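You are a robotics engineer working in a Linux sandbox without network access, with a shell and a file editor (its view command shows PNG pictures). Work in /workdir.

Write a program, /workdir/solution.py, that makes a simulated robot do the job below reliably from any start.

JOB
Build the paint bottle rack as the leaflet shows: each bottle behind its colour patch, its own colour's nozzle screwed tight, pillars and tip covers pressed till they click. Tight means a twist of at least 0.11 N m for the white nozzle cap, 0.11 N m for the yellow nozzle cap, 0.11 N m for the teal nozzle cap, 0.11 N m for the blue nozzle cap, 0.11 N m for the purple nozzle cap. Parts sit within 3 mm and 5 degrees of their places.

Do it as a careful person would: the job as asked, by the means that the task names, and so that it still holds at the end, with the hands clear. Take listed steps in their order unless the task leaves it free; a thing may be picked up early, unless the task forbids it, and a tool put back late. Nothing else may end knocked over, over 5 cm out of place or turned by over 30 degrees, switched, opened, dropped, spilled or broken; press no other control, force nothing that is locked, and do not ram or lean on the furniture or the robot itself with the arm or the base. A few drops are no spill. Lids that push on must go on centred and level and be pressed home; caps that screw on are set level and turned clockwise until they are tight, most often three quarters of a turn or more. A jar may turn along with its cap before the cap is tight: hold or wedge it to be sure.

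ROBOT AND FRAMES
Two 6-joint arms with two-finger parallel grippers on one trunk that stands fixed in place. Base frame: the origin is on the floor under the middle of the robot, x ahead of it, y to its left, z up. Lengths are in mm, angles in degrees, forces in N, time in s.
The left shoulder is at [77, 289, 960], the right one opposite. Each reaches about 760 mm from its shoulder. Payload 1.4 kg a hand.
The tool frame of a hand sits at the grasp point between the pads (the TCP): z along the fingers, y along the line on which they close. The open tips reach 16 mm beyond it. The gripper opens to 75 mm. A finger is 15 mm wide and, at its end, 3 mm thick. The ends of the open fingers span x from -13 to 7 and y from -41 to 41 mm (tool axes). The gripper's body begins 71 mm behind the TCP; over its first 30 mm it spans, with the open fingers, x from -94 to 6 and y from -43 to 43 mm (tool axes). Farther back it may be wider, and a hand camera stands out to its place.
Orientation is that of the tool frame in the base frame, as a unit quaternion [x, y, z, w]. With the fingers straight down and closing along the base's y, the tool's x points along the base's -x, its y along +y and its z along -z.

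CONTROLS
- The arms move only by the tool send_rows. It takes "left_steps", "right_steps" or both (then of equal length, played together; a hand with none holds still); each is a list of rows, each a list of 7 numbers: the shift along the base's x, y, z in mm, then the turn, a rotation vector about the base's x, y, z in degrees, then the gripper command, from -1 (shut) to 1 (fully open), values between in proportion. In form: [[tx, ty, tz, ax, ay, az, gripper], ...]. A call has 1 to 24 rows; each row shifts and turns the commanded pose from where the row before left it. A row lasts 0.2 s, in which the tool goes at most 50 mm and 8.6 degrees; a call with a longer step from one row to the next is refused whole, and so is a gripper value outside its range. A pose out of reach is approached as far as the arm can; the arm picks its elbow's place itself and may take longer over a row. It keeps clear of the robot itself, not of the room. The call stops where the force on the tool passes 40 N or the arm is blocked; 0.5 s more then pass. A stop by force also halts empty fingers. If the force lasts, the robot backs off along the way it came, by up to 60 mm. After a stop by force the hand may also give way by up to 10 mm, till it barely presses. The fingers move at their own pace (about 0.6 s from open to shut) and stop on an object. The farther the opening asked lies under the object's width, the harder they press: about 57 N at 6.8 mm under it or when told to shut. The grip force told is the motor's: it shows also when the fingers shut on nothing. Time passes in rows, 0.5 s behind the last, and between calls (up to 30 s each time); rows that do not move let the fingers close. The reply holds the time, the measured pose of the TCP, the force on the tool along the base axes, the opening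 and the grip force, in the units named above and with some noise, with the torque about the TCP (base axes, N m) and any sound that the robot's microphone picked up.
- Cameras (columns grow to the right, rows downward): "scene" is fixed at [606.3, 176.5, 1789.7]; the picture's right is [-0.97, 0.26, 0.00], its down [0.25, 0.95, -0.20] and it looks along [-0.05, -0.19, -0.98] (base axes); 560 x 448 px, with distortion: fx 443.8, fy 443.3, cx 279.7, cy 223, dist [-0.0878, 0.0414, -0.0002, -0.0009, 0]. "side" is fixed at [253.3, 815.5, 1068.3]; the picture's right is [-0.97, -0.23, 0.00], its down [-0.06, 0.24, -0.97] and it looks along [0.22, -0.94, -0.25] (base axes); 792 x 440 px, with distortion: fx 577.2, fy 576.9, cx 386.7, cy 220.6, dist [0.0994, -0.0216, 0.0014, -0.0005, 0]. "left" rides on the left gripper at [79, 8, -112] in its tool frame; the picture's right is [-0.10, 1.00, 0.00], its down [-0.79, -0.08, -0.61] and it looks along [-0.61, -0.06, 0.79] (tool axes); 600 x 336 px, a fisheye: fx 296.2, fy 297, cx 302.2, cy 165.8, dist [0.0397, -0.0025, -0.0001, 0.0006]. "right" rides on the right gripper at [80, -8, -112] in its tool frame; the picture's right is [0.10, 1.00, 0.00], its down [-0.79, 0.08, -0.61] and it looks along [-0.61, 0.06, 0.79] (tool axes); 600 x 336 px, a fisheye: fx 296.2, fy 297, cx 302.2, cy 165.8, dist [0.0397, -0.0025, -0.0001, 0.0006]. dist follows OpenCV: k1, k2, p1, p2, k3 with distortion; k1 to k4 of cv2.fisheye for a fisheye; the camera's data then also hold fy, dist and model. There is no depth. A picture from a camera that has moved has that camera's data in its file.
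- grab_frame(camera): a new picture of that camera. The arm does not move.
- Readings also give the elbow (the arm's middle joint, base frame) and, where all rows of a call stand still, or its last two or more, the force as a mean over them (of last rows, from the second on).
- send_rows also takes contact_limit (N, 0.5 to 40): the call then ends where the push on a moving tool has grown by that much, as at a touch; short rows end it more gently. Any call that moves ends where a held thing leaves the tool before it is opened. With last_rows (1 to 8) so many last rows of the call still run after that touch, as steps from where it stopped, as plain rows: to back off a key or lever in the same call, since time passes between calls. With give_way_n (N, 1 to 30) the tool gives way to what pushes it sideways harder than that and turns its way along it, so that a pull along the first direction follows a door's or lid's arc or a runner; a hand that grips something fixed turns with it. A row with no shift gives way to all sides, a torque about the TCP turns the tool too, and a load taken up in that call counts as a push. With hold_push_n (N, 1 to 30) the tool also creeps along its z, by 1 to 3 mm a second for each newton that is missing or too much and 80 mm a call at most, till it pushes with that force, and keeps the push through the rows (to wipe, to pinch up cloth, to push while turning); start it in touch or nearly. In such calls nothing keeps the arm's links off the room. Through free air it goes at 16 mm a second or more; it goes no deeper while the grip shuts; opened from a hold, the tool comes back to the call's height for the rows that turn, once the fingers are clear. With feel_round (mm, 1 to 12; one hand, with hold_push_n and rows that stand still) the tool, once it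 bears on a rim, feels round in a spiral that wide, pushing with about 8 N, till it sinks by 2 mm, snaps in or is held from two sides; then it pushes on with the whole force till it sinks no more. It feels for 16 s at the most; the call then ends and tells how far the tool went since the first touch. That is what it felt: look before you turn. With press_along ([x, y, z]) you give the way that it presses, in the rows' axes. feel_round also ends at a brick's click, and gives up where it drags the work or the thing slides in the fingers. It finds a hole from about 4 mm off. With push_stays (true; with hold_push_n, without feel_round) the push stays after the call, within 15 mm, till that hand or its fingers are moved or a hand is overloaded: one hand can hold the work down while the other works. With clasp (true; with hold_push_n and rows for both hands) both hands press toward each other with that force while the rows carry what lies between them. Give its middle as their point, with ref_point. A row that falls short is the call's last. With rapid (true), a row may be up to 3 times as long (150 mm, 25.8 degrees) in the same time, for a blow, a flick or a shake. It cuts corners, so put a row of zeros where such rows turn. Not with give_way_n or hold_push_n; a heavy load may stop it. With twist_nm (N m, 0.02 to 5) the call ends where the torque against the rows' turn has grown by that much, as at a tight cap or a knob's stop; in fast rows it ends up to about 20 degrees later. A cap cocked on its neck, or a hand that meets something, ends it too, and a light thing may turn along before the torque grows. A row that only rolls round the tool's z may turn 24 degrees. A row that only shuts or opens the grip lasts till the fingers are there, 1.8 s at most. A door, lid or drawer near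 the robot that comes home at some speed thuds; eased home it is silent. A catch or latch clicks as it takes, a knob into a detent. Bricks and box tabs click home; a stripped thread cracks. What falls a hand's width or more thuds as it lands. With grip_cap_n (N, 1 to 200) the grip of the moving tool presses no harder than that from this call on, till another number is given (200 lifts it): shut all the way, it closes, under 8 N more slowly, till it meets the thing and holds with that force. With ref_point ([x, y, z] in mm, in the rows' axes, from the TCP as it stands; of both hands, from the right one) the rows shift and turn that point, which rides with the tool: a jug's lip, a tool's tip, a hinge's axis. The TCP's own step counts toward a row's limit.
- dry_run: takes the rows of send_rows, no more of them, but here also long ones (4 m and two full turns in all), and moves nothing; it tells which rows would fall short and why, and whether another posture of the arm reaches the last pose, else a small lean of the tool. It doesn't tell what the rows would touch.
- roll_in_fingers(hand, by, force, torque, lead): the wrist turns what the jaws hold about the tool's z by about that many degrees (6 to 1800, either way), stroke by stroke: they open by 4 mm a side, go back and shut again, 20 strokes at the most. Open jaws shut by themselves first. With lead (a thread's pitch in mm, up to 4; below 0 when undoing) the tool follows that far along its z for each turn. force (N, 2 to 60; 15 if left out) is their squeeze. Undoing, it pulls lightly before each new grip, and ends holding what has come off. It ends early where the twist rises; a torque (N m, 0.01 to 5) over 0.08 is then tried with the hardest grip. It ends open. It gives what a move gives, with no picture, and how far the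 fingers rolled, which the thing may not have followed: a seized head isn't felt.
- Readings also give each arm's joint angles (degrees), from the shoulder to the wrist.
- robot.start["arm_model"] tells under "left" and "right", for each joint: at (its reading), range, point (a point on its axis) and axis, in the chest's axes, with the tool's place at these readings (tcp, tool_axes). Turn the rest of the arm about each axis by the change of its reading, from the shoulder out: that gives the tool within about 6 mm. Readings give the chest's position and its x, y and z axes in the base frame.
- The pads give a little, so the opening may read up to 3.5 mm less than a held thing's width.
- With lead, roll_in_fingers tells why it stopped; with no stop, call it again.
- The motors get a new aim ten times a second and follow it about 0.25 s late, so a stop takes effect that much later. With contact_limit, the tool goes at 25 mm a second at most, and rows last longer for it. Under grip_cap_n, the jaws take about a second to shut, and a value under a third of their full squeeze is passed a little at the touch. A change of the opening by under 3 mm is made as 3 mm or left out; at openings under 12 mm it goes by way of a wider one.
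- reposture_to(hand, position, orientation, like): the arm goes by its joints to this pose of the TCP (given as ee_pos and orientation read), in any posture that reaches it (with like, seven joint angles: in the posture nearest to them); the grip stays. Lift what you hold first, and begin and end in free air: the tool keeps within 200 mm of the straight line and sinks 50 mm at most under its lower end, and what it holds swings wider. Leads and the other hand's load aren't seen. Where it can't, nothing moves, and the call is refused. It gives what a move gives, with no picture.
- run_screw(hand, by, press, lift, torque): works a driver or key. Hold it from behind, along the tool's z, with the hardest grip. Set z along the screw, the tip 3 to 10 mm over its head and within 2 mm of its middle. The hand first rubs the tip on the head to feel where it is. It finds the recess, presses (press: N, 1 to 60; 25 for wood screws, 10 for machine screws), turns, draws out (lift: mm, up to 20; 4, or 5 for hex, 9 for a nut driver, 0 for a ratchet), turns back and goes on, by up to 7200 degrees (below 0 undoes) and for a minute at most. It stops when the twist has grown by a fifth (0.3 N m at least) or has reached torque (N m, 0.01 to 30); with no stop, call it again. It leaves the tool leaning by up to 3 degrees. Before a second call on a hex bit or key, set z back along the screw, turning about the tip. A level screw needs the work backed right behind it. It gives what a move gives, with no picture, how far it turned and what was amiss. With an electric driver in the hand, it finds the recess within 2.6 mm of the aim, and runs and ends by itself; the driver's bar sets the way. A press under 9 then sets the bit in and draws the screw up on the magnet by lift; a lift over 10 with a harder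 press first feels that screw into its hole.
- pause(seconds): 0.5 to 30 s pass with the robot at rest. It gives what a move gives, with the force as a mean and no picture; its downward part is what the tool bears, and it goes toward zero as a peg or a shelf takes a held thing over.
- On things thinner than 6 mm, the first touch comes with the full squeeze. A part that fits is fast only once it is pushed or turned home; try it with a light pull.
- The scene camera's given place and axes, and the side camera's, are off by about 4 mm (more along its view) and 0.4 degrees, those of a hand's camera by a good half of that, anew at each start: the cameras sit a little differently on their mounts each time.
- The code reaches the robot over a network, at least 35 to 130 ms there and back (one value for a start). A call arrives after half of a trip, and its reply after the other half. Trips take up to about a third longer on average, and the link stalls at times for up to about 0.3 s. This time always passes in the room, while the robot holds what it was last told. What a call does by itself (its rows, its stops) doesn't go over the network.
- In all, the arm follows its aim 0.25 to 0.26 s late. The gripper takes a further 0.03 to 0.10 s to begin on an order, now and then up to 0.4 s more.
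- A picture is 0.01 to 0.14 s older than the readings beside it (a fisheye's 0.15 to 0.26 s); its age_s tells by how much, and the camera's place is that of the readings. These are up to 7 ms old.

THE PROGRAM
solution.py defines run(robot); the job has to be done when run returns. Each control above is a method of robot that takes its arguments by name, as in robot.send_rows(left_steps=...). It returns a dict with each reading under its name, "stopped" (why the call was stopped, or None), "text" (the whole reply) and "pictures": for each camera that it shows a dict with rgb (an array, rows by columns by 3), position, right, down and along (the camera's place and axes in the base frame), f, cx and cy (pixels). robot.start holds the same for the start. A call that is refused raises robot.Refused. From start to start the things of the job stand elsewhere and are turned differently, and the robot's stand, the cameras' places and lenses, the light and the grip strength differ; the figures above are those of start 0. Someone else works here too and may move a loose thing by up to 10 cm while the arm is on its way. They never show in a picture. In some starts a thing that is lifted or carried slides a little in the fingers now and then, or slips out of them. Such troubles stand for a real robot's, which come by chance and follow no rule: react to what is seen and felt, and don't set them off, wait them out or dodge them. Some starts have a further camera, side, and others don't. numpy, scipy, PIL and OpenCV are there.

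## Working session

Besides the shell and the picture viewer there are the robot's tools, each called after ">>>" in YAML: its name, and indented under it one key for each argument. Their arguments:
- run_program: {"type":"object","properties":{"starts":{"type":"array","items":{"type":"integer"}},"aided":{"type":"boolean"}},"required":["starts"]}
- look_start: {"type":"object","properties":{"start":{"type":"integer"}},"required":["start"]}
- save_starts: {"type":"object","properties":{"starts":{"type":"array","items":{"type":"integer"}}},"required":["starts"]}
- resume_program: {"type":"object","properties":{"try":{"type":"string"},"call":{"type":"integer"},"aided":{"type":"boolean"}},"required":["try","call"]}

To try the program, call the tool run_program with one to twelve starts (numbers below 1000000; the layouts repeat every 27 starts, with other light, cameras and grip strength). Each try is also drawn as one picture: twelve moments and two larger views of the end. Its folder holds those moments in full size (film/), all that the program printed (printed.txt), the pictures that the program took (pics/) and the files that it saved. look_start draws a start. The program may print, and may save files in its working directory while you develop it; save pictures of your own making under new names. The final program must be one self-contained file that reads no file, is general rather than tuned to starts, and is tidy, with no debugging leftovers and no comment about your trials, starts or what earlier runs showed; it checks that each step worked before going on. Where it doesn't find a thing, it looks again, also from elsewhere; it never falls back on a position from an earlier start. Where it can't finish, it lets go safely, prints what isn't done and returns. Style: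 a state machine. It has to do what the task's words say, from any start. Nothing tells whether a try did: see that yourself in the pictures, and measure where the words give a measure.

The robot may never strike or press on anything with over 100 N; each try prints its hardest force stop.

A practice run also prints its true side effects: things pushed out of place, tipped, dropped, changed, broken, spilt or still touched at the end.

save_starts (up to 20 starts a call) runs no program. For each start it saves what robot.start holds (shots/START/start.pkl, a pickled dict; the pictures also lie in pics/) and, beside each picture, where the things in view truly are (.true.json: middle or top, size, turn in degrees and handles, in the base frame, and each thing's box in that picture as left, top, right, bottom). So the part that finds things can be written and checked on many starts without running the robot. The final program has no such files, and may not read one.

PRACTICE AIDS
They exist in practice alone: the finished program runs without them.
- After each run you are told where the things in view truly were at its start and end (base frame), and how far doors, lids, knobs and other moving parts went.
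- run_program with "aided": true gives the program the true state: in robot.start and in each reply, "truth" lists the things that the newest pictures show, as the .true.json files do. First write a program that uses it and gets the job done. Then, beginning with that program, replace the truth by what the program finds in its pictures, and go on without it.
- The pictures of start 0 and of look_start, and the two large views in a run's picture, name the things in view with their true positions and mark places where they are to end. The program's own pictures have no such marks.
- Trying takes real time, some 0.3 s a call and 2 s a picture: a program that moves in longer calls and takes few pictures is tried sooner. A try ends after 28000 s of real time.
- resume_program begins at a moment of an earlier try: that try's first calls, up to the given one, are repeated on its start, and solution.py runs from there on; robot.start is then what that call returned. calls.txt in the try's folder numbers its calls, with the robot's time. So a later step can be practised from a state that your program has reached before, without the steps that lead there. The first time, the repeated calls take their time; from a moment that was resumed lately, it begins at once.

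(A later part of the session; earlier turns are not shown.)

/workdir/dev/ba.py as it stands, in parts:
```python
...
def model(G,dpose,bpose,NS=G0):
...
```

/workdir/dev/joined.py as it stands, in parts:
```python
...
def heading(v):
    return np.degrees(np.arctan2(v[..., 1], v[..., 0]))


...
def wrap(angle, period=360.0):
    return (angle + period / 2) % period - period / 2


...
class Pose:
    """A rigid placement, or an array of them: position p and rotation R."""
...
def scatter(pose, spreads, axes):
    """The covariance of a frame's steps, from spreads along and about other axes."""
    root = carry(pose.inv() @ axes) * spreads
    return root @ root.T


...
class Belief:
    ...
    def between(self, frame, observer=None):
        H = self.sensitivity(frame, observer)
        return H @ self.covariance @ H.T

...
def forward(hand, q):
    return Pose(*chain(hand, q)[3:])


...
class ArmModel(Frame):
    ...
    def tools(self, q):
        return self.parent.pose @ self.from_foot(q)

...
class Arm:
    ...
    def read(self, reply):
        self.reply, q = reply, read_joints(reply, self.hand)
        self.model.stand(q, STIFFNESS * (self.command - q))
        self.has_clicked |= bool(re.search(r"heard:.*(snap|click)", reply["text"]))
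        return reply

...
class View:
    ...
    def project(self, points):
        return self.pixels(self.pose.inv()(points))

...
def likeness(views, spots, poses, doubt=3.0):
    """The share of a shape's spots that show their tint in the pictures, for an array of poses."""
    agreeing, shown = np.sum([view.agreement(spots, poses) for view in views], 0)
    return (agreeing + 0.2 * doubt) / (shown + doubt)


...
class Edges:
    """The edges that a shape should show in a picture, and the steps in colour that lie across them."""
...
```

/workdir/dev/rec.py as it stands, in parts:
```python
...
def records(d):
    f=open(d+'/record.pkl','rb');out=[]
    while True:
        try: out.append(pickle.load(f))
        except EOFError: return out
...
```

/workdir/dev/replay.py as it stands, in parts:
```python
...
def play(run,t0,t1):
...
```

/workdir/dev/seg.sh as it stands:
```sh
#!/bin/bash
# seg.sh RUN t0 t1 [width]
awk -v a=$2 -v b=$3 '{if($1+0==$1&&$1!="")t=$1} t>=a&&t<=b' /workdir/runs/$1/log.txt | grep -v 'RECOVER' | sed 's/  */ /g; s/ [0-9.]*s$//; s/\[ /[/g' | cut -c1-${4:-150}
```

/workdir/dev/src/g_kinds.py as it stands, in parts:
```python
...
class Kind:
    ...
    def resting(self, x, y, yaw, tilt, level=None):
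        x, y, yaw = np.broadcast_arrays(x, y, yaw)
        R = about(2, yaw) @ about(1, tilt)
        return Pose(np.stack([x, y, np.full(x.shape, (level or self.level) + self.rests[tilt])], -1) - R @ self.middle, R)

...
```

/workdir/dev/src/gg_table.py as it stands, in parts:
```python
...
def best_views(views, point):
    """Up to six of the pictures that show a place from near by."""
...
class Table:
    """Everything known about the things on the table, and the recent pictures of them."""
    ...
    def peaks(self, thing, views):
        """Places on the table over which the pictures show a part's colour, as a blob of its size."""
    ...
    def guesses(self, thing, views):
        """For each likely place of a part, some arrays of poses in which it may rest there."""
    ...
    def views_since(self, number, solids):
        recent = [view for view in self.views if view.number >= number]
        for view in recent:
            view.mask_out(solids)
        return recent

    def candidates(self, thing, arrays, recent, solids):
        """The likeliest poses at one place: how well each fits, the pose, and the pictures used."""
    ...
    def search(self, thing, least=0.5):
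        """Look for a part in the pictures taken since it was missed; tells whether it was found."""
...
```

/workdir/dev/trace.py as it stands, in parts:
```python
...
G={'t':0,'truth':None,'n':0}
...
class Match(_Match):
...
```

```bash
cd /workdir; cat > dev/s1.py <<'EOF'
# replay a survey up to search_all, then hand over
exec(open('/workdir/dev/replay.py').read())
import io,contextlib
def surveyed(run):
    old=Table.search_all
    def stop(T): raise Done
    Table.search_all=stop
    with contextlib.redirect_stdout(io.StringIO()): J=play(run,-1,1e9)
    Table.search_all=old
    return J
def cands(T,thing):
    solids=T.solids(thing);recent=T.views_since(thing.missed_since,solids)
    for arrays in T.guesses(thing,recent):
        print(thing,'peak',arrays[0].p.mean(0))
        for score,pose,views in T.candidates(thing,arrays,recent,solids):
            m=Match(views,thing.shape,pose,scatter(pose,0.3*thing.kind.sliding,Pose(pose(thing.kind.middle))),solids)
            print('    %.2f'%score,pose(thing.kind.middle),'%.1f %.0f'%(pose.R[2,2],heading(pose.R[:,0])),[v.number for v in views],m.count,m.expected,'alike %.2f'%likeness(views,thing.shape.spots,pose[None])[0])
EOF
cat > /tmp/t.py <<'EOF'
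exec(open('/workdir/dev/s1.py').read())
J=surveyed('033_start63');T=J.table
print(T.base.pose.p,heading(T.base.pose.R[:,0]))
T.search(T.leaflet,.45);T.search(T.deck,.45)
for c in COLOURS: cands(T,T.of(BOTTLE,c)[0])
EOF
OMP_NUM_THREADS=1 python /tmp/t.py 2>&1 | cut -c1-150 | awk '/peak/{n++; if($1!=l){n=1;l=$1}} n<=2'
```

```text
[585.3  72.6 742.5] 0.05675156025263156
  123    search leaflet True (array([655., 146., 720.]), np.float64(1.0)) 0.7s
  123    search deck True (array([387.,  63., 738.]), np.float64(1.0)) 1.8s
white bottle peak [ 580. -164.  720.]
    0.12 [ 590.6 -146.8  739.5] 0.0 -119 [16, 3, 4, 7, 8, 6] 101 437 alike 0.30
    0.10 [ 595.5 -148.9  739.5] 0.0 -124 [16, 5, 4, 8, 3, 6] 111 492 alike 0.28
    0.10 [ 599.9 -180.1  739.5] -0.0 -9 [4, 7, 8, 3, 5, 6] 108 502 alike 0.30
white bottle peak [804. -64. 720.]
    0.00 [786.  -46.  739.5] 0.0 0 [12, 13, 14, 15, 16, 17] 0 0 alike 0.20
    0.11 [814.8 -47.3 774.4] 1.0 80 [15, 16, 17, 6, 3, 5] 22 166 alike 0.63
    0.06 [811.6 -79.9 739.5] 0.0 70 [10, 17, 9, 4, 3, 6] 32 173 alike 0.28
yellow bottle peak [ 456. -172.  720.]
    0.06 [ 467.4 -182.2  774.4] 1.0 16 [16, 2, 9, 1, 7, 8] 134 771 alike 0.28
    0.05 [ 467.1 -174.   774.4] 1.0 -4 [16, 2, 9, 1, 8, 7] 137 755 alike 0.23
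    0.03 [ 464.3 -185.7  774.4] 1.0 79 [16, 2, 9, 1, 7, 8] 105 735 alike 0.28
yellow bottle peak [596. 380. 720.]
    0.34 [594.4 379.8 774.4] 1.0 47 [9, 10, 14, 12, 15, 13] 249 641 alike 0.52
    0.30 [598.8 380.5 774.4] 1.0 63 [9, 10, 14, 12, 15, 13] 249 683 alike 0.46
    0.31 [594.8 378.  774.4] 1.0 34 [9, 10, 14, 12, 15, 13] 225 652 alike 0.54
teal bottle peak [ 672. -172.  720.]
    0.02 [ 687.2 -168.1  774.4] 1.0 2 [16, 4, 8, 3, 5, 6] 74 649 alike 0.33
    0.02 [ 689.5 -168.7  739.5] -0.0 143 [16, 4, 8, 5, 3, 6] 62 483 alike 0.32
    0.07 [ 685.4 -168.   774.4] 1.0 83 [16, 4, 8, 3, 5, 6] 120 683 alike 0.32
teal bottle peak [456. 324. 720.]
    0.70 [452.5 321.6 774.4] 1.0 9 [2, 4, 16, 9, 14, 15] 515 740 alike 0.66
    0.69 [452.4 321.6 774.4] 1.0 7 [2, 4, 16, 9, 14, 15] 512 731 alike 0.65
    0.65 [452.4 321.7 774.4] 1.0 94 [2, 4, 16, 9, 14, 15] 492 711 alike 0.61
blue bottle peak [ 504. -276.  720.]
    0.08 [ 516.2 -292.3  774.4] 1.0 39 [12, 16, 9, 2, 1, 8] 67 643 alike 0.59
    0.09 [ 498.3 -277.5  774.4] 1.0 57 [12, 16, 9, 2, 1, 8] 119 659 alike 0.35
    0.06 [ 505.2 -281.7  774.4] 1.0 66 [12, 16, 9, 2, 1, 8] 94 685 alike 0.40
blue bottle peak [552. 204. 720.]
    0.00 [540.  195.  739.5] 0.0 90 [14, 12, 5, 17, 13, 6] 119 492 alike 0.21
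    -0.03 [541.2 207.7 774.4] 1.0 4 [10, 9, 13, 11, 14, 12] 107 622 alike 0.02
    0.00 [543.  189.  739.5] 0.0 105 [13, 14, 15, 16, 17, 6] 61 393 alike 0.29
purple bottle peak [ 672. -244.  720.]
    0.15 [ 681.  -247.   774.4] 1.0 38 [1, 4, 7, 8, 6, 5] 120 531 alike 0.43
    0.13 [ 680.4 -251.9  774.4] 1.0 13 [1, 4, 7, 8, 6, 5] 105 539 alike 0.45
    0.16 [ 680.7 -246.5  774.4] 1.0 43 [1, 4, 7, 8, 6, 5] 120 524 alike 0.43
purple bottle peak [516. 292. 720.]
    0.43 [518.1 294.2 774.4] 1.0 5 [10, 9, 15, 14, 11, 13] 360 776 alike 0.56
    0.43 [518.  294.1 774.4] 1.0 5 [10, 9, 15, 14, 11, 13] 360 765 alike 0.56
    0.23 [520.9 295.3 774.4] 1.0 29 [10, 9, 15, 14, 11, 13] 201 748 alike 0.52
```

```bash
cd /workdir; cat >> dev/s1.py <<'EOF'
def overlay(views,shape,poses,solids,name='/workdir/dev/v/m.png',half=60,sc=3,cols=6):
    ims=[]
    for v,pose in zip(views,poses):
        e=Edges(v,shape,pose,solids,2);c=v.project(pose(np.array([[0,0,50.]])))[0].astype(int)
        im=cv2.resize(cv2.copyMakeBorder((255*(v.rgb[...,::-1]/255.)**.8).astype(np.uint8),200,200,200,200,0)[c[1]+200-half:c[1]+200+half,c[0]+200-half:c[0]+200+half],None,fx=sc,fy=sc,interpolation=cv2.INTER_CUBIC)
        for u in (e.at-c+half+.5)*sc-.5: cv2.circle(im,tuple((u*8).astype(int)),7,(0,0,255),-1,cv2.LINE_AA,3)
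        cv2.putText(im,str(v.number),(4,16),0,.55,(0,255,255),2);ims.append(im)
    while len(ims)%cols: ims.append(0*ims[0])
    cv2.imwrite(name,np.vstack([np.hstack(ims[i:i+cols]) for i in range(0,len(ims),cols)]))
EOF
cat > /tmp/t.py <<'EOF'
exec(open('/workdir/dev/s1.py').read())
J=surveyed('033_start63');T=J.table
off=T.base.pose.p-[589.6,70.5,742.6]
V=[v for v in T.views if v.number in (9,10,12,13,15,17)]
sh=T.of(BOTTLE,'yellow')[0].shape
P1=BOTTLE.resting(602+off[0],378+off[1],-123,0);P2=BOTTLE.resting(582+off[0],303+off[1],-88,0)
overlay(V+V,sh,[P1]*6+[P2]*6,[],half=55,sc=3,cols=4)
for v in V:
    for c,p in (('yellow',P1),('blue',P2)):
        th=T.of(BOTTLE,c)[0];m=Match([v],th.shape,p,scatter(p,2.5*BOTTLE.sliding,Pose(p.p)),[]);print(v.number,c,m.count,m.expected,m.pose.p-p.p,likeness([v],th.shape.spots,m.pose[None]).round(2)*100,end=' ')
    print(np.sqrt(np.diag(T.belief.between(T.base,v.frame)))*10)
EOF
OMP_NUM_THREADS=1 python /tmp/t.py 2>&1 | cut -c1-190
```

```text
9 yellow 68 123 [-0.4  0.8  0. ] [25.] 9 blue 85 130 [ 0.   0.5 -0. ] [44.] [6.8 5.1 4.4 1.  1.7 1.9]
10 yellow 90 130 [-0.9  0.4 -0. ] [62.] 10 blue 78 130 [-0.3  0.3  0. ] [34.] [6.4 4.7 5.8 1.2 1.6 1.6]
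12 yellow 24 52 [0.4 0.3 0. ] [21.] 12 blue 72 123 [0.2 0.5 0. ] [28.] [6.4 4.  3.5 0.9 1.6 1.6]
13 yellow 67 107 [-1.4  0.5 -0. ] [67.] 13 blue 94 130 [-0.6  0.9  0. ] [28.] [ 4.  10.3  6.7  1.7  2.2  1.5]
15 yellow 83 119 [-1.5  0.3 -0. ] [56.] 15 blue 57 127 [-0.8 -0.6 -0. ] [55.] [4.7 5.1 5.5 1.2 1.7 1.3]
17 yellow 88 130 [-0.7 -1.  -0. ] [38.] 17 blue 103 130 [ 0.3 -0.2 -0. ] [55.] [ 3.6  3.9 21.2  4.7  4.5  1.4]
```

View /workdir/dev/v/m.png

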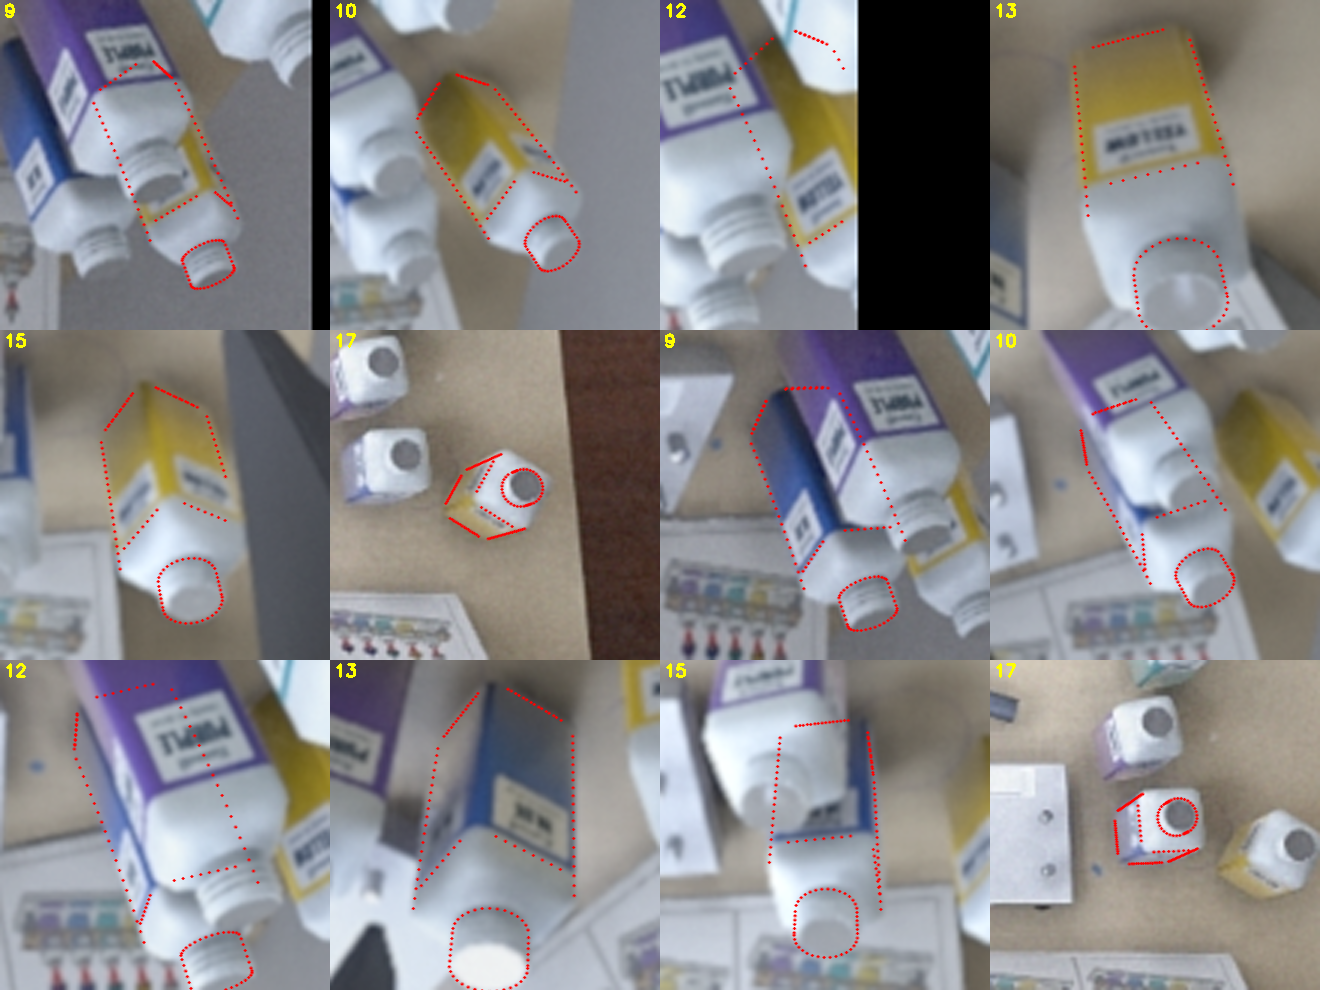

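```bash
cd /workdir; cat > /tmp/t.py <<'EOF'
exec(open('/workdir/dev/s1.py').read())
J=surveyed('033_start63');T=J.table
off=T.base.pose.p-[589.6,70.5,742.6]
T.search(T.leaflet,.45);T.search(T.deck,.45)
tr=dict(white=(372,301,-5),yellow=(602,378,-123),teal=(456,321,-81),blue=(582,303,-88),purple=(522,293,-81))
Ps={c:BOTTLE.resting(x+off[0],y+off[1],a,0) for c,(x,y,a) in tr.items()}
for known in (0,1):
  for c,p in Ps.items():
    th=T.of(BOTTLE,c)[0];solids=T.solids(th)+known*[s.at(q) for k,q in Ps.items() if k!=c for s in th.shape.solids]
    views=best_views(T.views_since(0,solids),p.p)
    out=[]
    for sp in (0.5,2.5):
        m=Match(views,th.shape,p,scatter(p,sp*BOTTLE.sliding,Pose(p.p)),solids);out+=['%d/%d'%(m.count,m.expected),m.pose.p-p.p,'%.0f'%wrap(heading(m.pose.R[:,0])-tr[c][2],90),'blur %.1f'%m.blur]
    print(c,[v.number for v in views],*out,'alike %.2f'%likeness(views,th.shape.spots,p[None])[0])
for c in ('blue','white'): 
    th=T.of(BOTTLE,c)[0];print(c,list(T.peaks(th,T.views_since(0,T.solids(th)))))
EOF
OMP_NUM_THREADS=1 python /tmp/t.py 2>&1 | cut -c1-250
```

```text
  123    search leaflet True (array([655., 146., 720.]), np.float64(1.0)) 0.7s
  123    search deck True (array([387.,  63., 738.]), np.float64(1.0)) 1.9s
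white [17, 1, 14, 16, 2, 4] 373/565 [ 1.2 -0.1  0. ] 2 blur 0.4 391/566 [ 1.3 -0.   0. ] 4 blur 2.1 alike 0.88
yellow [9, 10, 14, 12, 15, 13] 207/660 [-0.1  0.1 -0. ] 0 blur 0.4 261/658 [-2.3  0.2 -0. ] -5 blur 2.0 alike 0.48
teal [2, 4, 16, 9, 14, 15] 508/739 [ 0.7 -1.  -0. ] -0 blur 0.4 518/738 [ 0.7 -1.4 -0. ] -1 blur 2.1 alike 0.65
blue [9, 15, 14, 12, 11, 13] 243/771 [ 0.1 -0.4 -0. ] -0 blur 0.4 249/771 [ 0.  -0.5 -0. ] -2 blur 2.1 alike 0.30
purple [10, 9, 15, 14, 11, 13] 342/752 [ 0.1 -0.8 -0. ] -1 blur 0.5 357/776 [ 0.3 -1.  -0. ] -4 blur 2.4 alike 0.59
white [17, 1, 14, 16, 2, 4] 373/565 [ 1.2 -0.1  0. ] 2 blur 0.4 391/566 [ 1.3 -0.   0. ] 4 blur 2.1 alike 0.88
yellow [12, 14, 17, 10, 15, 13] 240/610 [-0.   0.1 -0. ] 0 blur 0.4 253/609 [-1.5  0.4 -0. ] -4 blur 2.0 alike 0.56
teal [2, 4, 16, 9, 14, 15] 508/739 [ 0.7 -1.  -0. ] -0 blur 0.4 518/738 [ 0.7 -1.4 -0. ] -1 blur 2.1 alike 0.65
blue [2, 3, 8, 17, 11, 13] 188/482 [ 0.4  0.1 -0. ] 0 blur 0.4 215/496 [-0.4  3.6 -0. ] -2 blur 2.0 alike 0.44
purple [16, 10, 9, 11, 14, 13] 389/748 [ 0.1 -1.1 -0. ] -0 blur 0.5 402/748 [-0.1 -1.4 -0. ] -1 blur 2.3 alike 0.61
blue [array([ 504., -276.]), array([552., 204.]), array([ 528., -168.]), array([ 476., -236.]), array([584., 304.]), array([480., 192.]), array([456.,  84.]), array([460., -48.])]
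white [array([ 580., -164.]), array([804., -64.]), array([388., 188.]), array([372., 296.]), array([460., 316.]), array([596., 300.]), array([848.,  56.]), array([848., 424.])]
```

```bash
cd /workdir; grep -n "MAKE_ROOM\|TROUBLE" runs/033_start80/log.txt | head -5; dev/seg.sh 033_start80 1385 1510 150 | head -80
```

```text
301:  741 TROUBLE at see_load:184 < lift:178 < take:100
485: 1182 TROUBLE at take:98
578: 1400 TROUBLE at rows:55 < drive:74 < follow:116 < travel:33 < approach:149 < take:95
587: 1413 TROUBLE at rows:55 < drive:74 < follow:116 < rise:147 < withdraw:224 < recover:151
596: 1427 TROUBLE at rows:55 < drive:74 < follow:116 < rise:147 < withdraw:224 < recover:151
 1396 read ['stopped in row 19 (right hand): the arm was blocked (hand on something outside); the commanded pose is now the measured one']
 1397 read ['stopped (right hand): the force on the tool passed its limit at 40 N (the readings are from after the stop); the commanded pose is now th
 1400 resync right
 1400 TROUBLE at rows:55 < drive:74 < follow:116 < travel:33 < approach:149 < take:95
take: stopped in row 19 (right hand): the arm was blocked (hand on something outside); the commanded pose is now the measured one
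 1402 read ['stopped in row 4 (right hand): the force on the tool passed its limit at 40 N (the readings are from after the stop); the commanded pose 
 1405 resync right
 1406 read ['stopped in row 6 (right hand): the force on the tool passed its limit at 45 N (the readings are from after the stop); the commanded pose 
 1409 resync right
 1410 read ['stopped in row 4 (right hand): the force on the tool passed its limit at 40 N (the readings are from after the stop); the commanded pose 
 1413 resync right
 1413 TROUBLE at rows:55 < drive:74 < follow:116 < rise:147 < withdraw:224 < recover:151
recover: stopped in row 4 (right hand): the force on the tool passed its limit at 40 N (the readings are from after the stop); the commanded pose is n
 1415 read ['stopped in row 4 (right hand): the force on the tool passed its limit at 40 N (the readings are from after the stop); the commanded pose 
 1417 resync right
 1419 read ['stopped in row 6 (right hand): the force on the tool passed its limit at 40 N (the readings are from after the stop); the commanded pose 
 1423 resync right
 1424 read ['stopped in row 5 (right hand): the force on the tool passed its limit at 40 N (the readings are from after the stop); the commanded pose 
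 1427 resync right
 1427 TROUBLE at rows:55 < drive:74 < follow:116 < rise:147 < withdraw:224 < recover:151
recover: stopped in row 5 (right hand): the force on the tool passed its limit at 40 N (the readings are from after the stop); the commanded pose is n
 1429 read ['stopped in row 5 (right hand): the force on the tool passed its limit at 40 N (the readings are from after the stop); the commanded pose 
 1432 resync right
 1433 read ['stopped in row 5 (right hand): the force on the tool passed its limit at 40 N (the readings are from after the stop); the commanded pose 
 1437 resync right
 1438 read ['stopped in row 6 (right hand): the force on the tool passed its limit at 40 N (the readings are from after the stop); the commanded pose 
 1441 resync right
 1441 TROUBLE at rows:55 < drive:74 < follow:116 < rise:147 < withdraw:224 < recover:151
recover: stopped in row 6 (right hand): the force on the tool passed its limit at 40 N (the readings are from after the stop); the commanded pose is n
 1443 read ['stopped in row 4 (right hand): the force on the tool passed its limit at 40 N (the readings are from after the stop); the commanded pose 
 1446 resync right
 1447 read ['stopped in row 5 (right hand): the force on the tool passed its limit at 40 N (the readings are from after the stop); the commanded pose 
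 1450 resync right
 1451 read ['stopped in row 5 (right hand): the force on the tool passed its limit at 40 N (the readings are from after the stop); the commanded pose 
 1454 resync right
 1454 TROUBLE at rows:55 < drive:74 < follow:116 < rise:147 < withdraw:224 < recover:151
recover: stopped in row 5 (right hand): the force on the tool passed its limit at 40 N (the readings are from after the stop); the commanded pose is n
 1455 read ['stopped in row 4 (right hand): the force on the tool passed its limit at 40 N (the readings are from after the stop); the commanded pose 
 1458 resync right
 1460 read ['stopped in row 5 (right hand): the force on the tool passed its limit at 40 N (the readings are from after the stop); the commanded pose 
 1462 resync right
 1464 read ['stopped in row 5 (right hand): the force on the tool passed its limit at 40 N (the readings are from after the stop); the commanded pose 
 1467 resync right
 1467 TROUBLE at rows:55 < drive:74 < follow:116 < rise:147 < withdraw:224 < recover:151
recover: stopped in row 5 (right hand): the force on the tool passed its limit at 40 N (the readings are from after the stop); the commanded pose is n
 1468 read ['stopped in row 5 (right hand): the force on the tool passed its limit at 40 N (the readings are from after the stop); the commanded pose 
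 1471 resync right
 1473 read ['stopped in row 5 (right hand): the force on the tool passed its limit at 40 N (the readings are from after the stop); the commanded pose 
 1476 resync right
 1477 read ['stopped in row 5 (right hand): the force on the tool passed its limit at 40 N (the readings are from after the stop); the commanded pose 
 1480 resync right
 1480 TROUBLE at rows:55 < drive:74 < follow:116 < rise:147 < withdraw:224 < recover:151
recover: stopped in row 5 (right hand): the force on the tool passed its limit at 40 N (the readings are from after the stop); the commanded pose is n
 1481 read ['stopped in row 4 (right hand): the force on the tool passed its limit at 40 N (the readings are from after the stop); the commanded pose 
 1485 resync right
 1487 read ['stopped in row 5 (right hand): the force on the tool passed its limit at 40 N (the readings are from after the stop); the commanded pose 
 1490 resync right
 1491 read ['stopped in row 5 (right hand): the force on the tool passed its limit at 40 N (the readings are from after the stop); the commanded pose 
 1494 resync right
 1494 TROUBLE at rows:55 < drive:74 < follow:116 < rise:147 < withdraw:224 < recover:151
recover: stopped in row 5 (right hand): the force on the tool passed its limit at 40 N (the readings are from after the stop); the commanded pose is n
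 1495 read ['stopped in row 4 (right hand): the force on the tool passed its limit at 40 N (the readings are from after the stop); the commanded pose 
 1498 resync right
 1499 read ['stopped in row 3 (right hand): the force on the tool passed its limit at 40 N (the readings are from after the stop); the commanded pose 
 1503 resync right
 1505 read ['stopped in row 6 (right hand): the force on the tool passed its limit at 40 N (the readings are from after the stop); the commanded pose 
 1508 resync right
 1508 TROUBLE at rows:55 < drive:74 < follow:116 < rise:147 < withdraw:224 < recover:151
recover: stopped in row 6 (right hand): the force on the tool passed its limit at 40 N (the readings are from after the stop); the commanded pose is n
 1509 read ['stopped in row 5 (right hand): the force on the tool passed its limit at 40 N (the readings are from after the stop); the commanded pose 
```

```bash
cd /workdir; dev/seg.sh 033_start80 1150 1397 150 | grep -v "line_up\|stroke\|set_opening\|see_load\| press " | cut -c1-140 | tail -50; cat dev/rec.py | head -30; python dev/rec.py 033_start80 1385 1403 | cut -c1-260
```

```text
 1152 plan_leg yellow cap right 0/51 75/51 hold107 last=False cost 30 to [410. -111. 735.]
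 1152 plan_leg teal cap right 57/22 90/22 hold66 last=False cost 20 to [410. -111. 735.]
 1152 TAKE teal cap cpu 171 
 1182 #137 seen 11 bas:L74/95 [8.4 -3.1 -0.3] dec:L22/30 pil:L29/46 pil:L28/54 pcap:L79/85 tcap:? L11/105 ycap:L55/62 pcov:L51/60 tcov:L37/3
 1182 search teal cap True (array([646., -263., 731.]), np.float64(-0.5))
 1182 TROUBLE at take:98
take: the teal cap is not as it was
 1185 CHOOSE teal cap cpu 172 ck862
 1185 #138 seen 3
 1185 plan_leg teal cap right -116/-10 90/-30 hold2 last=False cost 29 to [410. -69. 735.]
 1185 plan_leg yellow cap right 0/51 75/51 hold107 last=False cost 30 to [410. -111. 735.]
 1185 plan_leg blue cap right -67/-29 29/59 hold52 last=True cost 9 to [535. 8. 841.]
 1185 TAKE blue cap cpu 193 
 1214 #139 seen 8 bas:70/79 [-2.3 2.7 -1.3] bcap:81/86 [1.9 -0.5 -0.1]
 1219 lower [-1.4 -0.2 -0.5 -0.2 0.5 0.2]
 1224 #140 seen 10 bas:91/96 [-1.3 0. -1.3] bbot:? L15/23 bcap:55/62 [-0.1 0.3 -0.3]
 1224 FIT blue cap cpu 193 
 1232 #141 seen 8 pbot:L28/52 bbot:47/73 [-0.9 0.3 0.4] bcap:52/62 [0.1 0.1 0. ]
 1239 #142 seen 8 bbot:48/73 [-0.3 -0.1 -0. ] bcap:52/62 [0.1 0. 0. ]
 1240 #143 seen 8 bbot:52/75 [-0.1 -0. 0.1] bcap:54/62 [0.1 0.1 0. ]
 1244 #144 seen 9 bas:26/26 [-0.6 0.5 0.1] bbot:37/52 [-0. -0.1 0. ] bcap:43/62 [-0. 0. -0.]
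 1254 CHECK blue cap cpu 194 
 1254 #145 seen 7 bbot:25/31 [-0.5 -1.6 -0.7] bcap:79/85 [-0.7 -0.5 2. ]
 1254 sits True [-0. 0.2 1.7] tilt 1.2
 1254 SCREW blue cap cpu 194 ck904
 1258 #146 seen 7 bbot:32/41 [-0.1 -1.2 -0.2] tbot:L59/71 bcap:79/86 [-0.2 -0.2 0.1]
 1264 #147 seen 3 bas:60/65 [0.8 -0.3 0.4] bcap:46/73 [0.4 0.5 -0.8]
 1279 #148 seen 3 bas:60/62 [0.4 -0.4 -0.1] bcap:56/67 [0.1 -1.8 -1.1]
 1296 #149 seen 4 bas:61/65 [-0.1 -0.1 -0.1] pbot:L17/32 bcap:57/67 [0.5 -1.1 0.7]
 1311 #150 seen 3 bas:61/64 [-0.4 -0.1 -0.2] bcap:53/65 [0.3 -0.3 -0.4]
 1326 #151 seen 4 bas:59/67 [-0.9 0. -0.2] bcap:55/65 [0.2 0.2 0. ]
 1339 #152 seen 4 bas:47/61 [-0.8 0.2 -0.1] pbot:L25/40 bcap:53/64 [0.4 0.1 -0. ]
 1346 read ['stopped in row 13 (right hand): the torque grew by the amount asked; the commanded pose is now the measured one']
 1348 resync right
 1352 #153 seen 9 bas:50/50 [-2.4 1.3 -0.9] bbot:31/35 [0.1 0. 0.5] ybot:L72/86 bcap:62/79 [0.1 0.2 -0.1]
 1362 read ['stopped in row 4 (right hand): the torque grew by the amount asked; the commanded pose is now the measured one']
 1365 resync right
 1366 #154 seen 10 bas:36/36 [0. 0.1 0. ] bbot:29/34 [1. -0. 0.1] bcap:59/83 [-0.4 0.1 0.2]
 1368 #155 seen 10 bas:35/35 [-0.9 0.5 -0.4] bbot:30/34 [0.2 0.2 -0. ] bcap:63/84 [0. 0.1 -0. ]
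 1372 #156 seen 10 bas:35/35 [-0.1 -0.3 -0.4] bbot:28/34 [0.5 -0.2 -0.1] bcap:65/83 [-0.1 0.1 -0. ]
 1374 CHECK blue cap cpu 197 
 1374 #157 seen 9 bbot:27/30 [-0.3 -0.3 -0. ] bcap:82/85 [-0.2 -0. 0.1]
 1374 sits True [0.2 0.4 1.2] tilt 1.0
 1374 CHOOSE blue cap cpu 198 ck986
 1374 #158 seen 13 bas:52/55 [-0.5 0.2 0. ] ycap:111/120 [-0. 0.3 0. ]
 1374 plan_leg yellow cap right 0/51 75/51 hold107 last=False cost 30 to [410. -111. 735.]
 1374 plan_leg teal cap right 62/25 90/52 hold74 last=False cost 24 to [410. -111. 735.]
 1374 TAKE teal cap cpu 214 
 1396 read ['stopped in row 19 (right hand): the arm was blocked (hand on something outside); the commanded pose is now the measured one']
 1397 read ['stopped (right hand): the force on the tool passed its limit at 40 N (the readings are from after the stop); the commanded pose
# python dev/rec.py RUN t0 t1 : the calls between two times
import sys,pickle,numpy as np
np.set_printoptions(precision=1,suppress=True,linewidth=200)
def records(d):
    f=open(d+'/record.pkl','rb');out=[]
    while True:
        try: out.append(pickle.load(f))
        except EOFError: return out
if __name__=='__main__':
    R=records('runs/'+sys.argv[1]);t=0;hand='left'
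    for n,(name,k,r) in enumerate(R):
        if isinstance(r,str): print(n,name,'REFUSED',r[:150]) if float(sys.argv[2])<=t<=float(sys.argv[3]) else 0;continue
        t=r.get('time_s',t)
        hand='left' if 'left_steps' in k else 'right' if 'right_steps' in k else k.get('hand',hand)
        if float(sys.argv[2])<=t<=float(sys.argv[3]):
            if name=='grab_frame': print(n,'pic',k['camera']);continue
            rows=np.array(k.get(hand+'_steps',np.zeros((0,7))))
            print(n,'%.0f'%t,name[:4],hand[0],len(rows),rows[:,:6].sum(0),'pos',np.array(r[hand+'_ee_pos']),'q',np.array(r[hand+'_joint angles'])[[0,1,3,4,5,6]],'F',np.array(r[hand+'_wrist_force']).round(),*( ['M',r[hand+'_moment']] if len(sys.argv)>4 else []),r['stopped'] and r['stopped'][:50] or '')
988 1396 send r 19 [ 104.9 -299.7 -128.2  -27.    21.3   28. ] pos [ 671.8 -280.2  856.3] q [ -0.9  69.5  27.8  54.7  67.5 -58.7] F [-17.   1.  -2.] stopped in row 19 (right hand): the arm was blocke
989 1397 paus r 0 [0. 0. 0. 0. 0. 0.] pos [ 648.5 -280.   812.3] q [ -0.9  71.4  31.9  55.6  67.5 -58.7] F [10. -1. -0.] stopped (right hand): the force on the tool passed
990 1398 paus r 0 [0. 0. 0. 0. 0. 0.] pos [ 650.8 -280.5  816.4] q [ -0.9  70.6  32.7  54.7  67.5 -58.7] F [ 5.  0. -1.] 
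991 1399 paus r 0 [0. 0. 0. 0. 0. 0.] pos [ 654.8 -280.4  827. ] q [ -0.9  69.7  32.5  54.5  67.5 -58.7] F [-13.   1.  -2.] 
992 1400 paus r 0 [0. 0. 0. 0. 0. 0.] pos [ 654.8 -280.4  826.9] q [ -0.9  69.7  32.5  54.5  67.5 -58.7] F [-12.   1.  -2.] 
993 1400 repo r 0 [0. 0. 0. 0. 0. 0.] pos [ 653.4 -280.1  822.1] q [ -0.9  70.8  31.3  55.3  67.5 -58.7] F [10.  0. -1.] 
994 1402 send r 10 [-33.6   0.8 -27.4   0.3  10.3   0.1] pos [ 615.5 -280.   782.3] q [ -0.9  73.1  33.7  60.6  67.6 -58.7] F [-1.  1. -4.] stopped in row 4 (right hand): the force on the to
995 1403 paus r 0 [0. 0. 0. 0. 0. 0.] pos [ 635.5 -280.4  806.7] q [ -0.9  71.7  31.8  58.8  67.6 -58.7] F [12. -1. -0.] 
```

View /workdir/runs/033_start80/film.png

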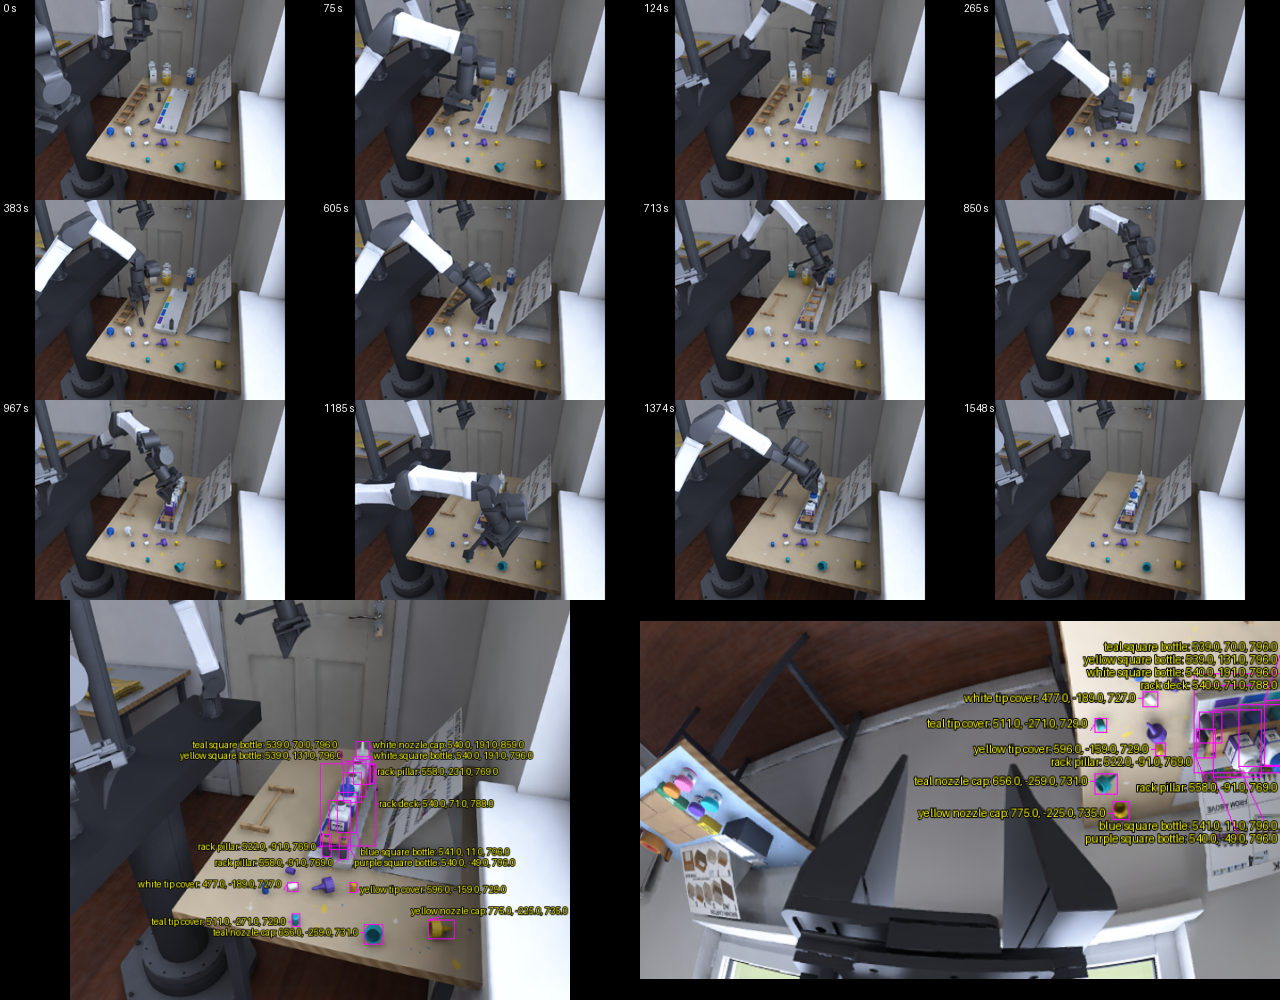

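```bash
cd /workdir; cat > /tmp/t.py <<'EOF'
exec(open('/workdir/dev/replay.py').read())
_drive=Arm.drive
def drive(s,commands,rest=1,**o):
    if G['t']>1373:
        print('drive from',s.command,'q',s.q,'bias',s.bias)
        for q in commands: print('   ',q,forward(s.hand,q).p, s.model.tools(q).p)
    return _drive(s,commands,rest,**o)
Arm.drive=drive
import io,contextlib
o=io.StringIO()
with contextlib.redirect_stdout(o): J=play('033_start80',1374,1407)
print('\n'.join(l[:140] for l in o.getvalue().splitlines()))
R=records('/workdir/runs/033_start80')
for i in (988,989,994): print(R[i][2]['text'][:1500] if i==988 else R[i][2]['stopped'])
EOF
OMP_NUM_THREADS=1 python /tmp/t.py 2>&1 | tail -90
```

```text
    0 CHOOSE blue cap cpu 0 ck0
    0    #158 seen 13 bas:52/55 [-0.5  0.2  0. ] ycap:111/120 [-0.   0.3  0. ] 0.2s
    0    plan_leg yellow cap right 0/51 75/51 hold107 last=False cost 30 to [ 410. -111.  735.] 11.7s
    0    plan_leg teal cap right 62/25 90/52 hold74 last=False cost 24 to [ 410. -111.  735.] 4.2s
    0 TAKE teal cap cpu 16 
 1396    read ['stopped in row 19 (right hand): the arm was blocked (hand on something outside); the commanded pose is now the measured one'
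 1397    read ['stopped (right hand): the force on the tool passed its limit at 40 N (the readings are from after the stop); the commanded p
 1400    resync right
 1400 TROUBLE at rows:55 < drive:74 < drive:7 < follow:116 < travel:33 < approach:149 < take:95
take: stopped in row 19 (right hand): the arm was blocked (hand on something outside); the commanded pose is now the measured one
 1400 RECOVER teal cap cpu 17 
drive from [ -0.9  69.7  32.5  54.5  67.5 -58.7] q [ -0.9  70.8  31.3  55.4  67.5 -58.7] bias [-0.   0.  -0.3  0.1 -0.1 -0. ]
    [ -0.9  72.4  27.2  58.8  67.4 -58.7] [ 651.1 -280.1  824.1] [ 645.  -281.8  811.3]
    [ -0.9  73.5  22.9  62.1  67.4 -58.7] [ 651.1 -280.1  834.1] [ 644.9 -281.8  821.3]
    [ -0.9  77.2  21.   68.3  67.4 -58.7] [ 623.  -279.6  801.9] [ 616.4 -281.2  792.6]
 1402    read ['stopped in row 4 (right hand): the force on the tool passed its limit at 40 N (the readings are from after the stop); the co
 1405    resync right
drive from [ -0.9  71.7  31.8  58.7  67.6 -58.7] q [ -0.9  71.5  32.   58.6  67.6 -58.7] bias [-0.   0.  -0.3  0.1 -0.1 -0. ]
    [ -0.9  69.5  33.9  52.6  67.4 -58.7] [ 657.5 -280.5  823.6] [ 650.9 -282.   808.5]
    [ -0.9  69.5  30.3  56.2  67.4 -58.7] [ 657.  -280.4  839.3] [ 650.5 -282.   824.3]
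    [ -0.9  72.4  27.2  58.8  67.4 -58.7] [ 651.1 -280.3  824.1] [ 644.3 -281.8  810.1]
    [ -0.9  73.5  22.9  62.1  67.4 -58.7] [ 651.1 -280.3  834.1] [ 644.3 -281.8  820.1]
    [ -0.9  77.2  21.   68.3  67.4 -58.7] [ 623.  -279.8  801.9] [ 615.8 -281.2  791.5]
 1406    read ['stopped in row 6 (right hand): the force on the tool passed its limit at 45 N (the readings are from after the stop); the co
time_s: 1395.5
left_ee_pos: [256.8, 412.1, 1028.1]
left_orientation: [-0.217, 0.967, 0.04, 0.13]
left_wrist_force: [-0.1, 0.5, 1.0]
left_mean force: [0.02, 0.19, -0.23]
left_moment: [-0.02, -0.03, 0.0]
left_grip_width: 42.1
left_finger_force: 0.1
left_joint angles: [-28.9, -13.6, 0.0, 104.9, 73.1, 90.2, -3.6]
left_elbow: [23.1, 279.9, 1217.1]
right_ee_pos: [671.8, -280.2, 856.3]
right_orientation: [-0.501, 0.81, 0.046, 0.3]
right_wrist_force: [-17.0, 0.9, -2.2]
right_mean force: [-9.2, 0.21, 6.94]
right_moment: [0.0, -0.01, 0.03]
right_grip_width: 47.0
right_finger_force: 0.1
right_joint angles: [-0.9, 69.5, 0.0, 27.8, 54.7, 67.5, -58.7]
right_elbow: [327.1, -304.2, 1051.9]
right joints allow a turn about the tool's z of: [0.0, -50.0]
chest position: [-0.0, -0.1, 959.9]
chest axes: [[1.0, 0.0, 0.0], [0.0, 1.0, 0.0], [0.0, 0.0, 1.0]]
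stops so far: 3
stopped in row 19 (right hand): the arm was blocked (hand on something outside); the commanded pose is now the measured one
stopped (right hand): the force on the tool passed its limit at 40 N (the readings are from after the stop); the commanded pose is now the measured one
stopped in row 4 (right hand): the force on the tool passed its limit at 40 N (the readings are from after the stop); the commanded pose is now the measured one
```

```bash
cd /workdir; sed -i "s/if G\['t'\]>1373:/if G['t']<1373:/" /tmp/t.py; sed -i '/^R=records/,$d' /tmp/t.py; OMP_NUM_THREADS=1 python /tmp/t.py 2>&1 | sed -n 6,36p; grep -c "hand on something" runs/03[13]_*/log.txt
```

```text
drive from [34.8 31.3 97.  -8.  92.7  5.5] q [34.8 32.5 97.9 -8.7 92.8  5.5] bias [-0.   0.  -0.3  0.1 -0.1 -0. ]
    [34.8 29.4 95.1 -4.2 92.7  5.5] [530.8  22.7 941.8] [535.2   9.4 915.2]
    [34.8 25.4 91.6  3.3 92.7  5.5] [525.4  18.8 981.3] [529.8   5.8 954.9]
    [34.8 23.5 89.9  7.  92.7  5.5] [ 521.3   15.9 1001. ] [525.7   3.1 974.7]
    [32.9 28.2 87.   9.4 91.   2. ] [534.6   5.6 969.2] [537.5  -7.7 944.3]
    [29.7 32.7 81.4 14.3 88.7 -3.9] [556.5 -16.3 952.8] [558.  -29.4 929.4]
    [ 26.   37.7  75.2  19.6  86.2 -10.4] [578.3 -43.1 934.3] [578.2 -55.5 912.3]
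    [ 22.4  42.7  69.   25.   83.6 -16.9] [597.2 -72.  915.5] [595.7 -83.5 894.9]
    [ 18.8  47.7  62.7  30.3  81.1 -23.4] [ 612.9 -102.7  896.4] [ 610.2 -113.   877.3]
    [ 15.2  52.7  56.5  35.7  78.5 -29.9] [ 625.2 -134.5  877.1] [ 621.4 -143.6  859.4]
    [ 11.6  57.6  50.3  41.   76.  -36.4] [ 633.9 -167.2  857.7] [ 629.2 -174.8  841.3]
    [  8.   62.6  44.   46.4  73.4 -42.9] [ 639.  -200.2  838.3] [ 633.6 -206.1  823.3]
    [  4.3  67.6  37.8  51.7  70.9 -49.4] [ 640.4 -233.   819. ] [ 634.5 -237.1  805.3]
    [  1.1  72.1  32.2  56.6  68.6 -55.3] [ 638.5 -262.   801.9] [ 632.3 -264.5  789.3]
    [ -0.5  74.3  29.4  59.   67.5 -58.2] [ 636.5 -276.2  793.4] [ 630.2 -277.8  781.4]
 1396    read ['stopped in row 19 (right hand): the arm was blocked (hand on something outside); the commanded pose is now the measured one'
 1397    read ['stopped (right hand): the force on the tool passed its limit at 40 N (the readings are from after the stop); the commanded p
 1400    resync right
 1400 TROUBLE at rows:55 < drive:74 < drive:7 < follow:116 < travel:33 < approach:149 < take:95
take: stopped in row 19 (right hand): the arm was blocked (hand on something outside); the commanded pose is now the measured one
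 1400 RECOVER teal cap cpu 17 
 1402    read ['stopped in row 4 (right hand): the force on the tool passed its limit at 40 N (the readings are from after the stop); the co
 1405    resync right
 1406    read ['stopped in row 6 (right hand): the force on the tool passed its limit at 45 N (the readings are from after the stop); the co
runs/031_start27/log.txt:0
runs/031_start31/log.txt:0
runs/031_start33/log.txt:0
runs/031_start36/log.txt:0
runs/031_start39/log.txt:0
runs/031_start41/log.txt:0
runs/031_start50/log.txt:0
runs/031_start53/log.txt:0
runs/033_start55/log.txt:0
runs/033_start58/log.txt:0
runs/033_start60/log.txt:0
runs/033_start63/log.txt:0
runs/033_start66/log.txt:0
runs/033_start68/log.txt:0
runs/033_start77/log.txt:0
runs/033_start80/log.txt:2
```

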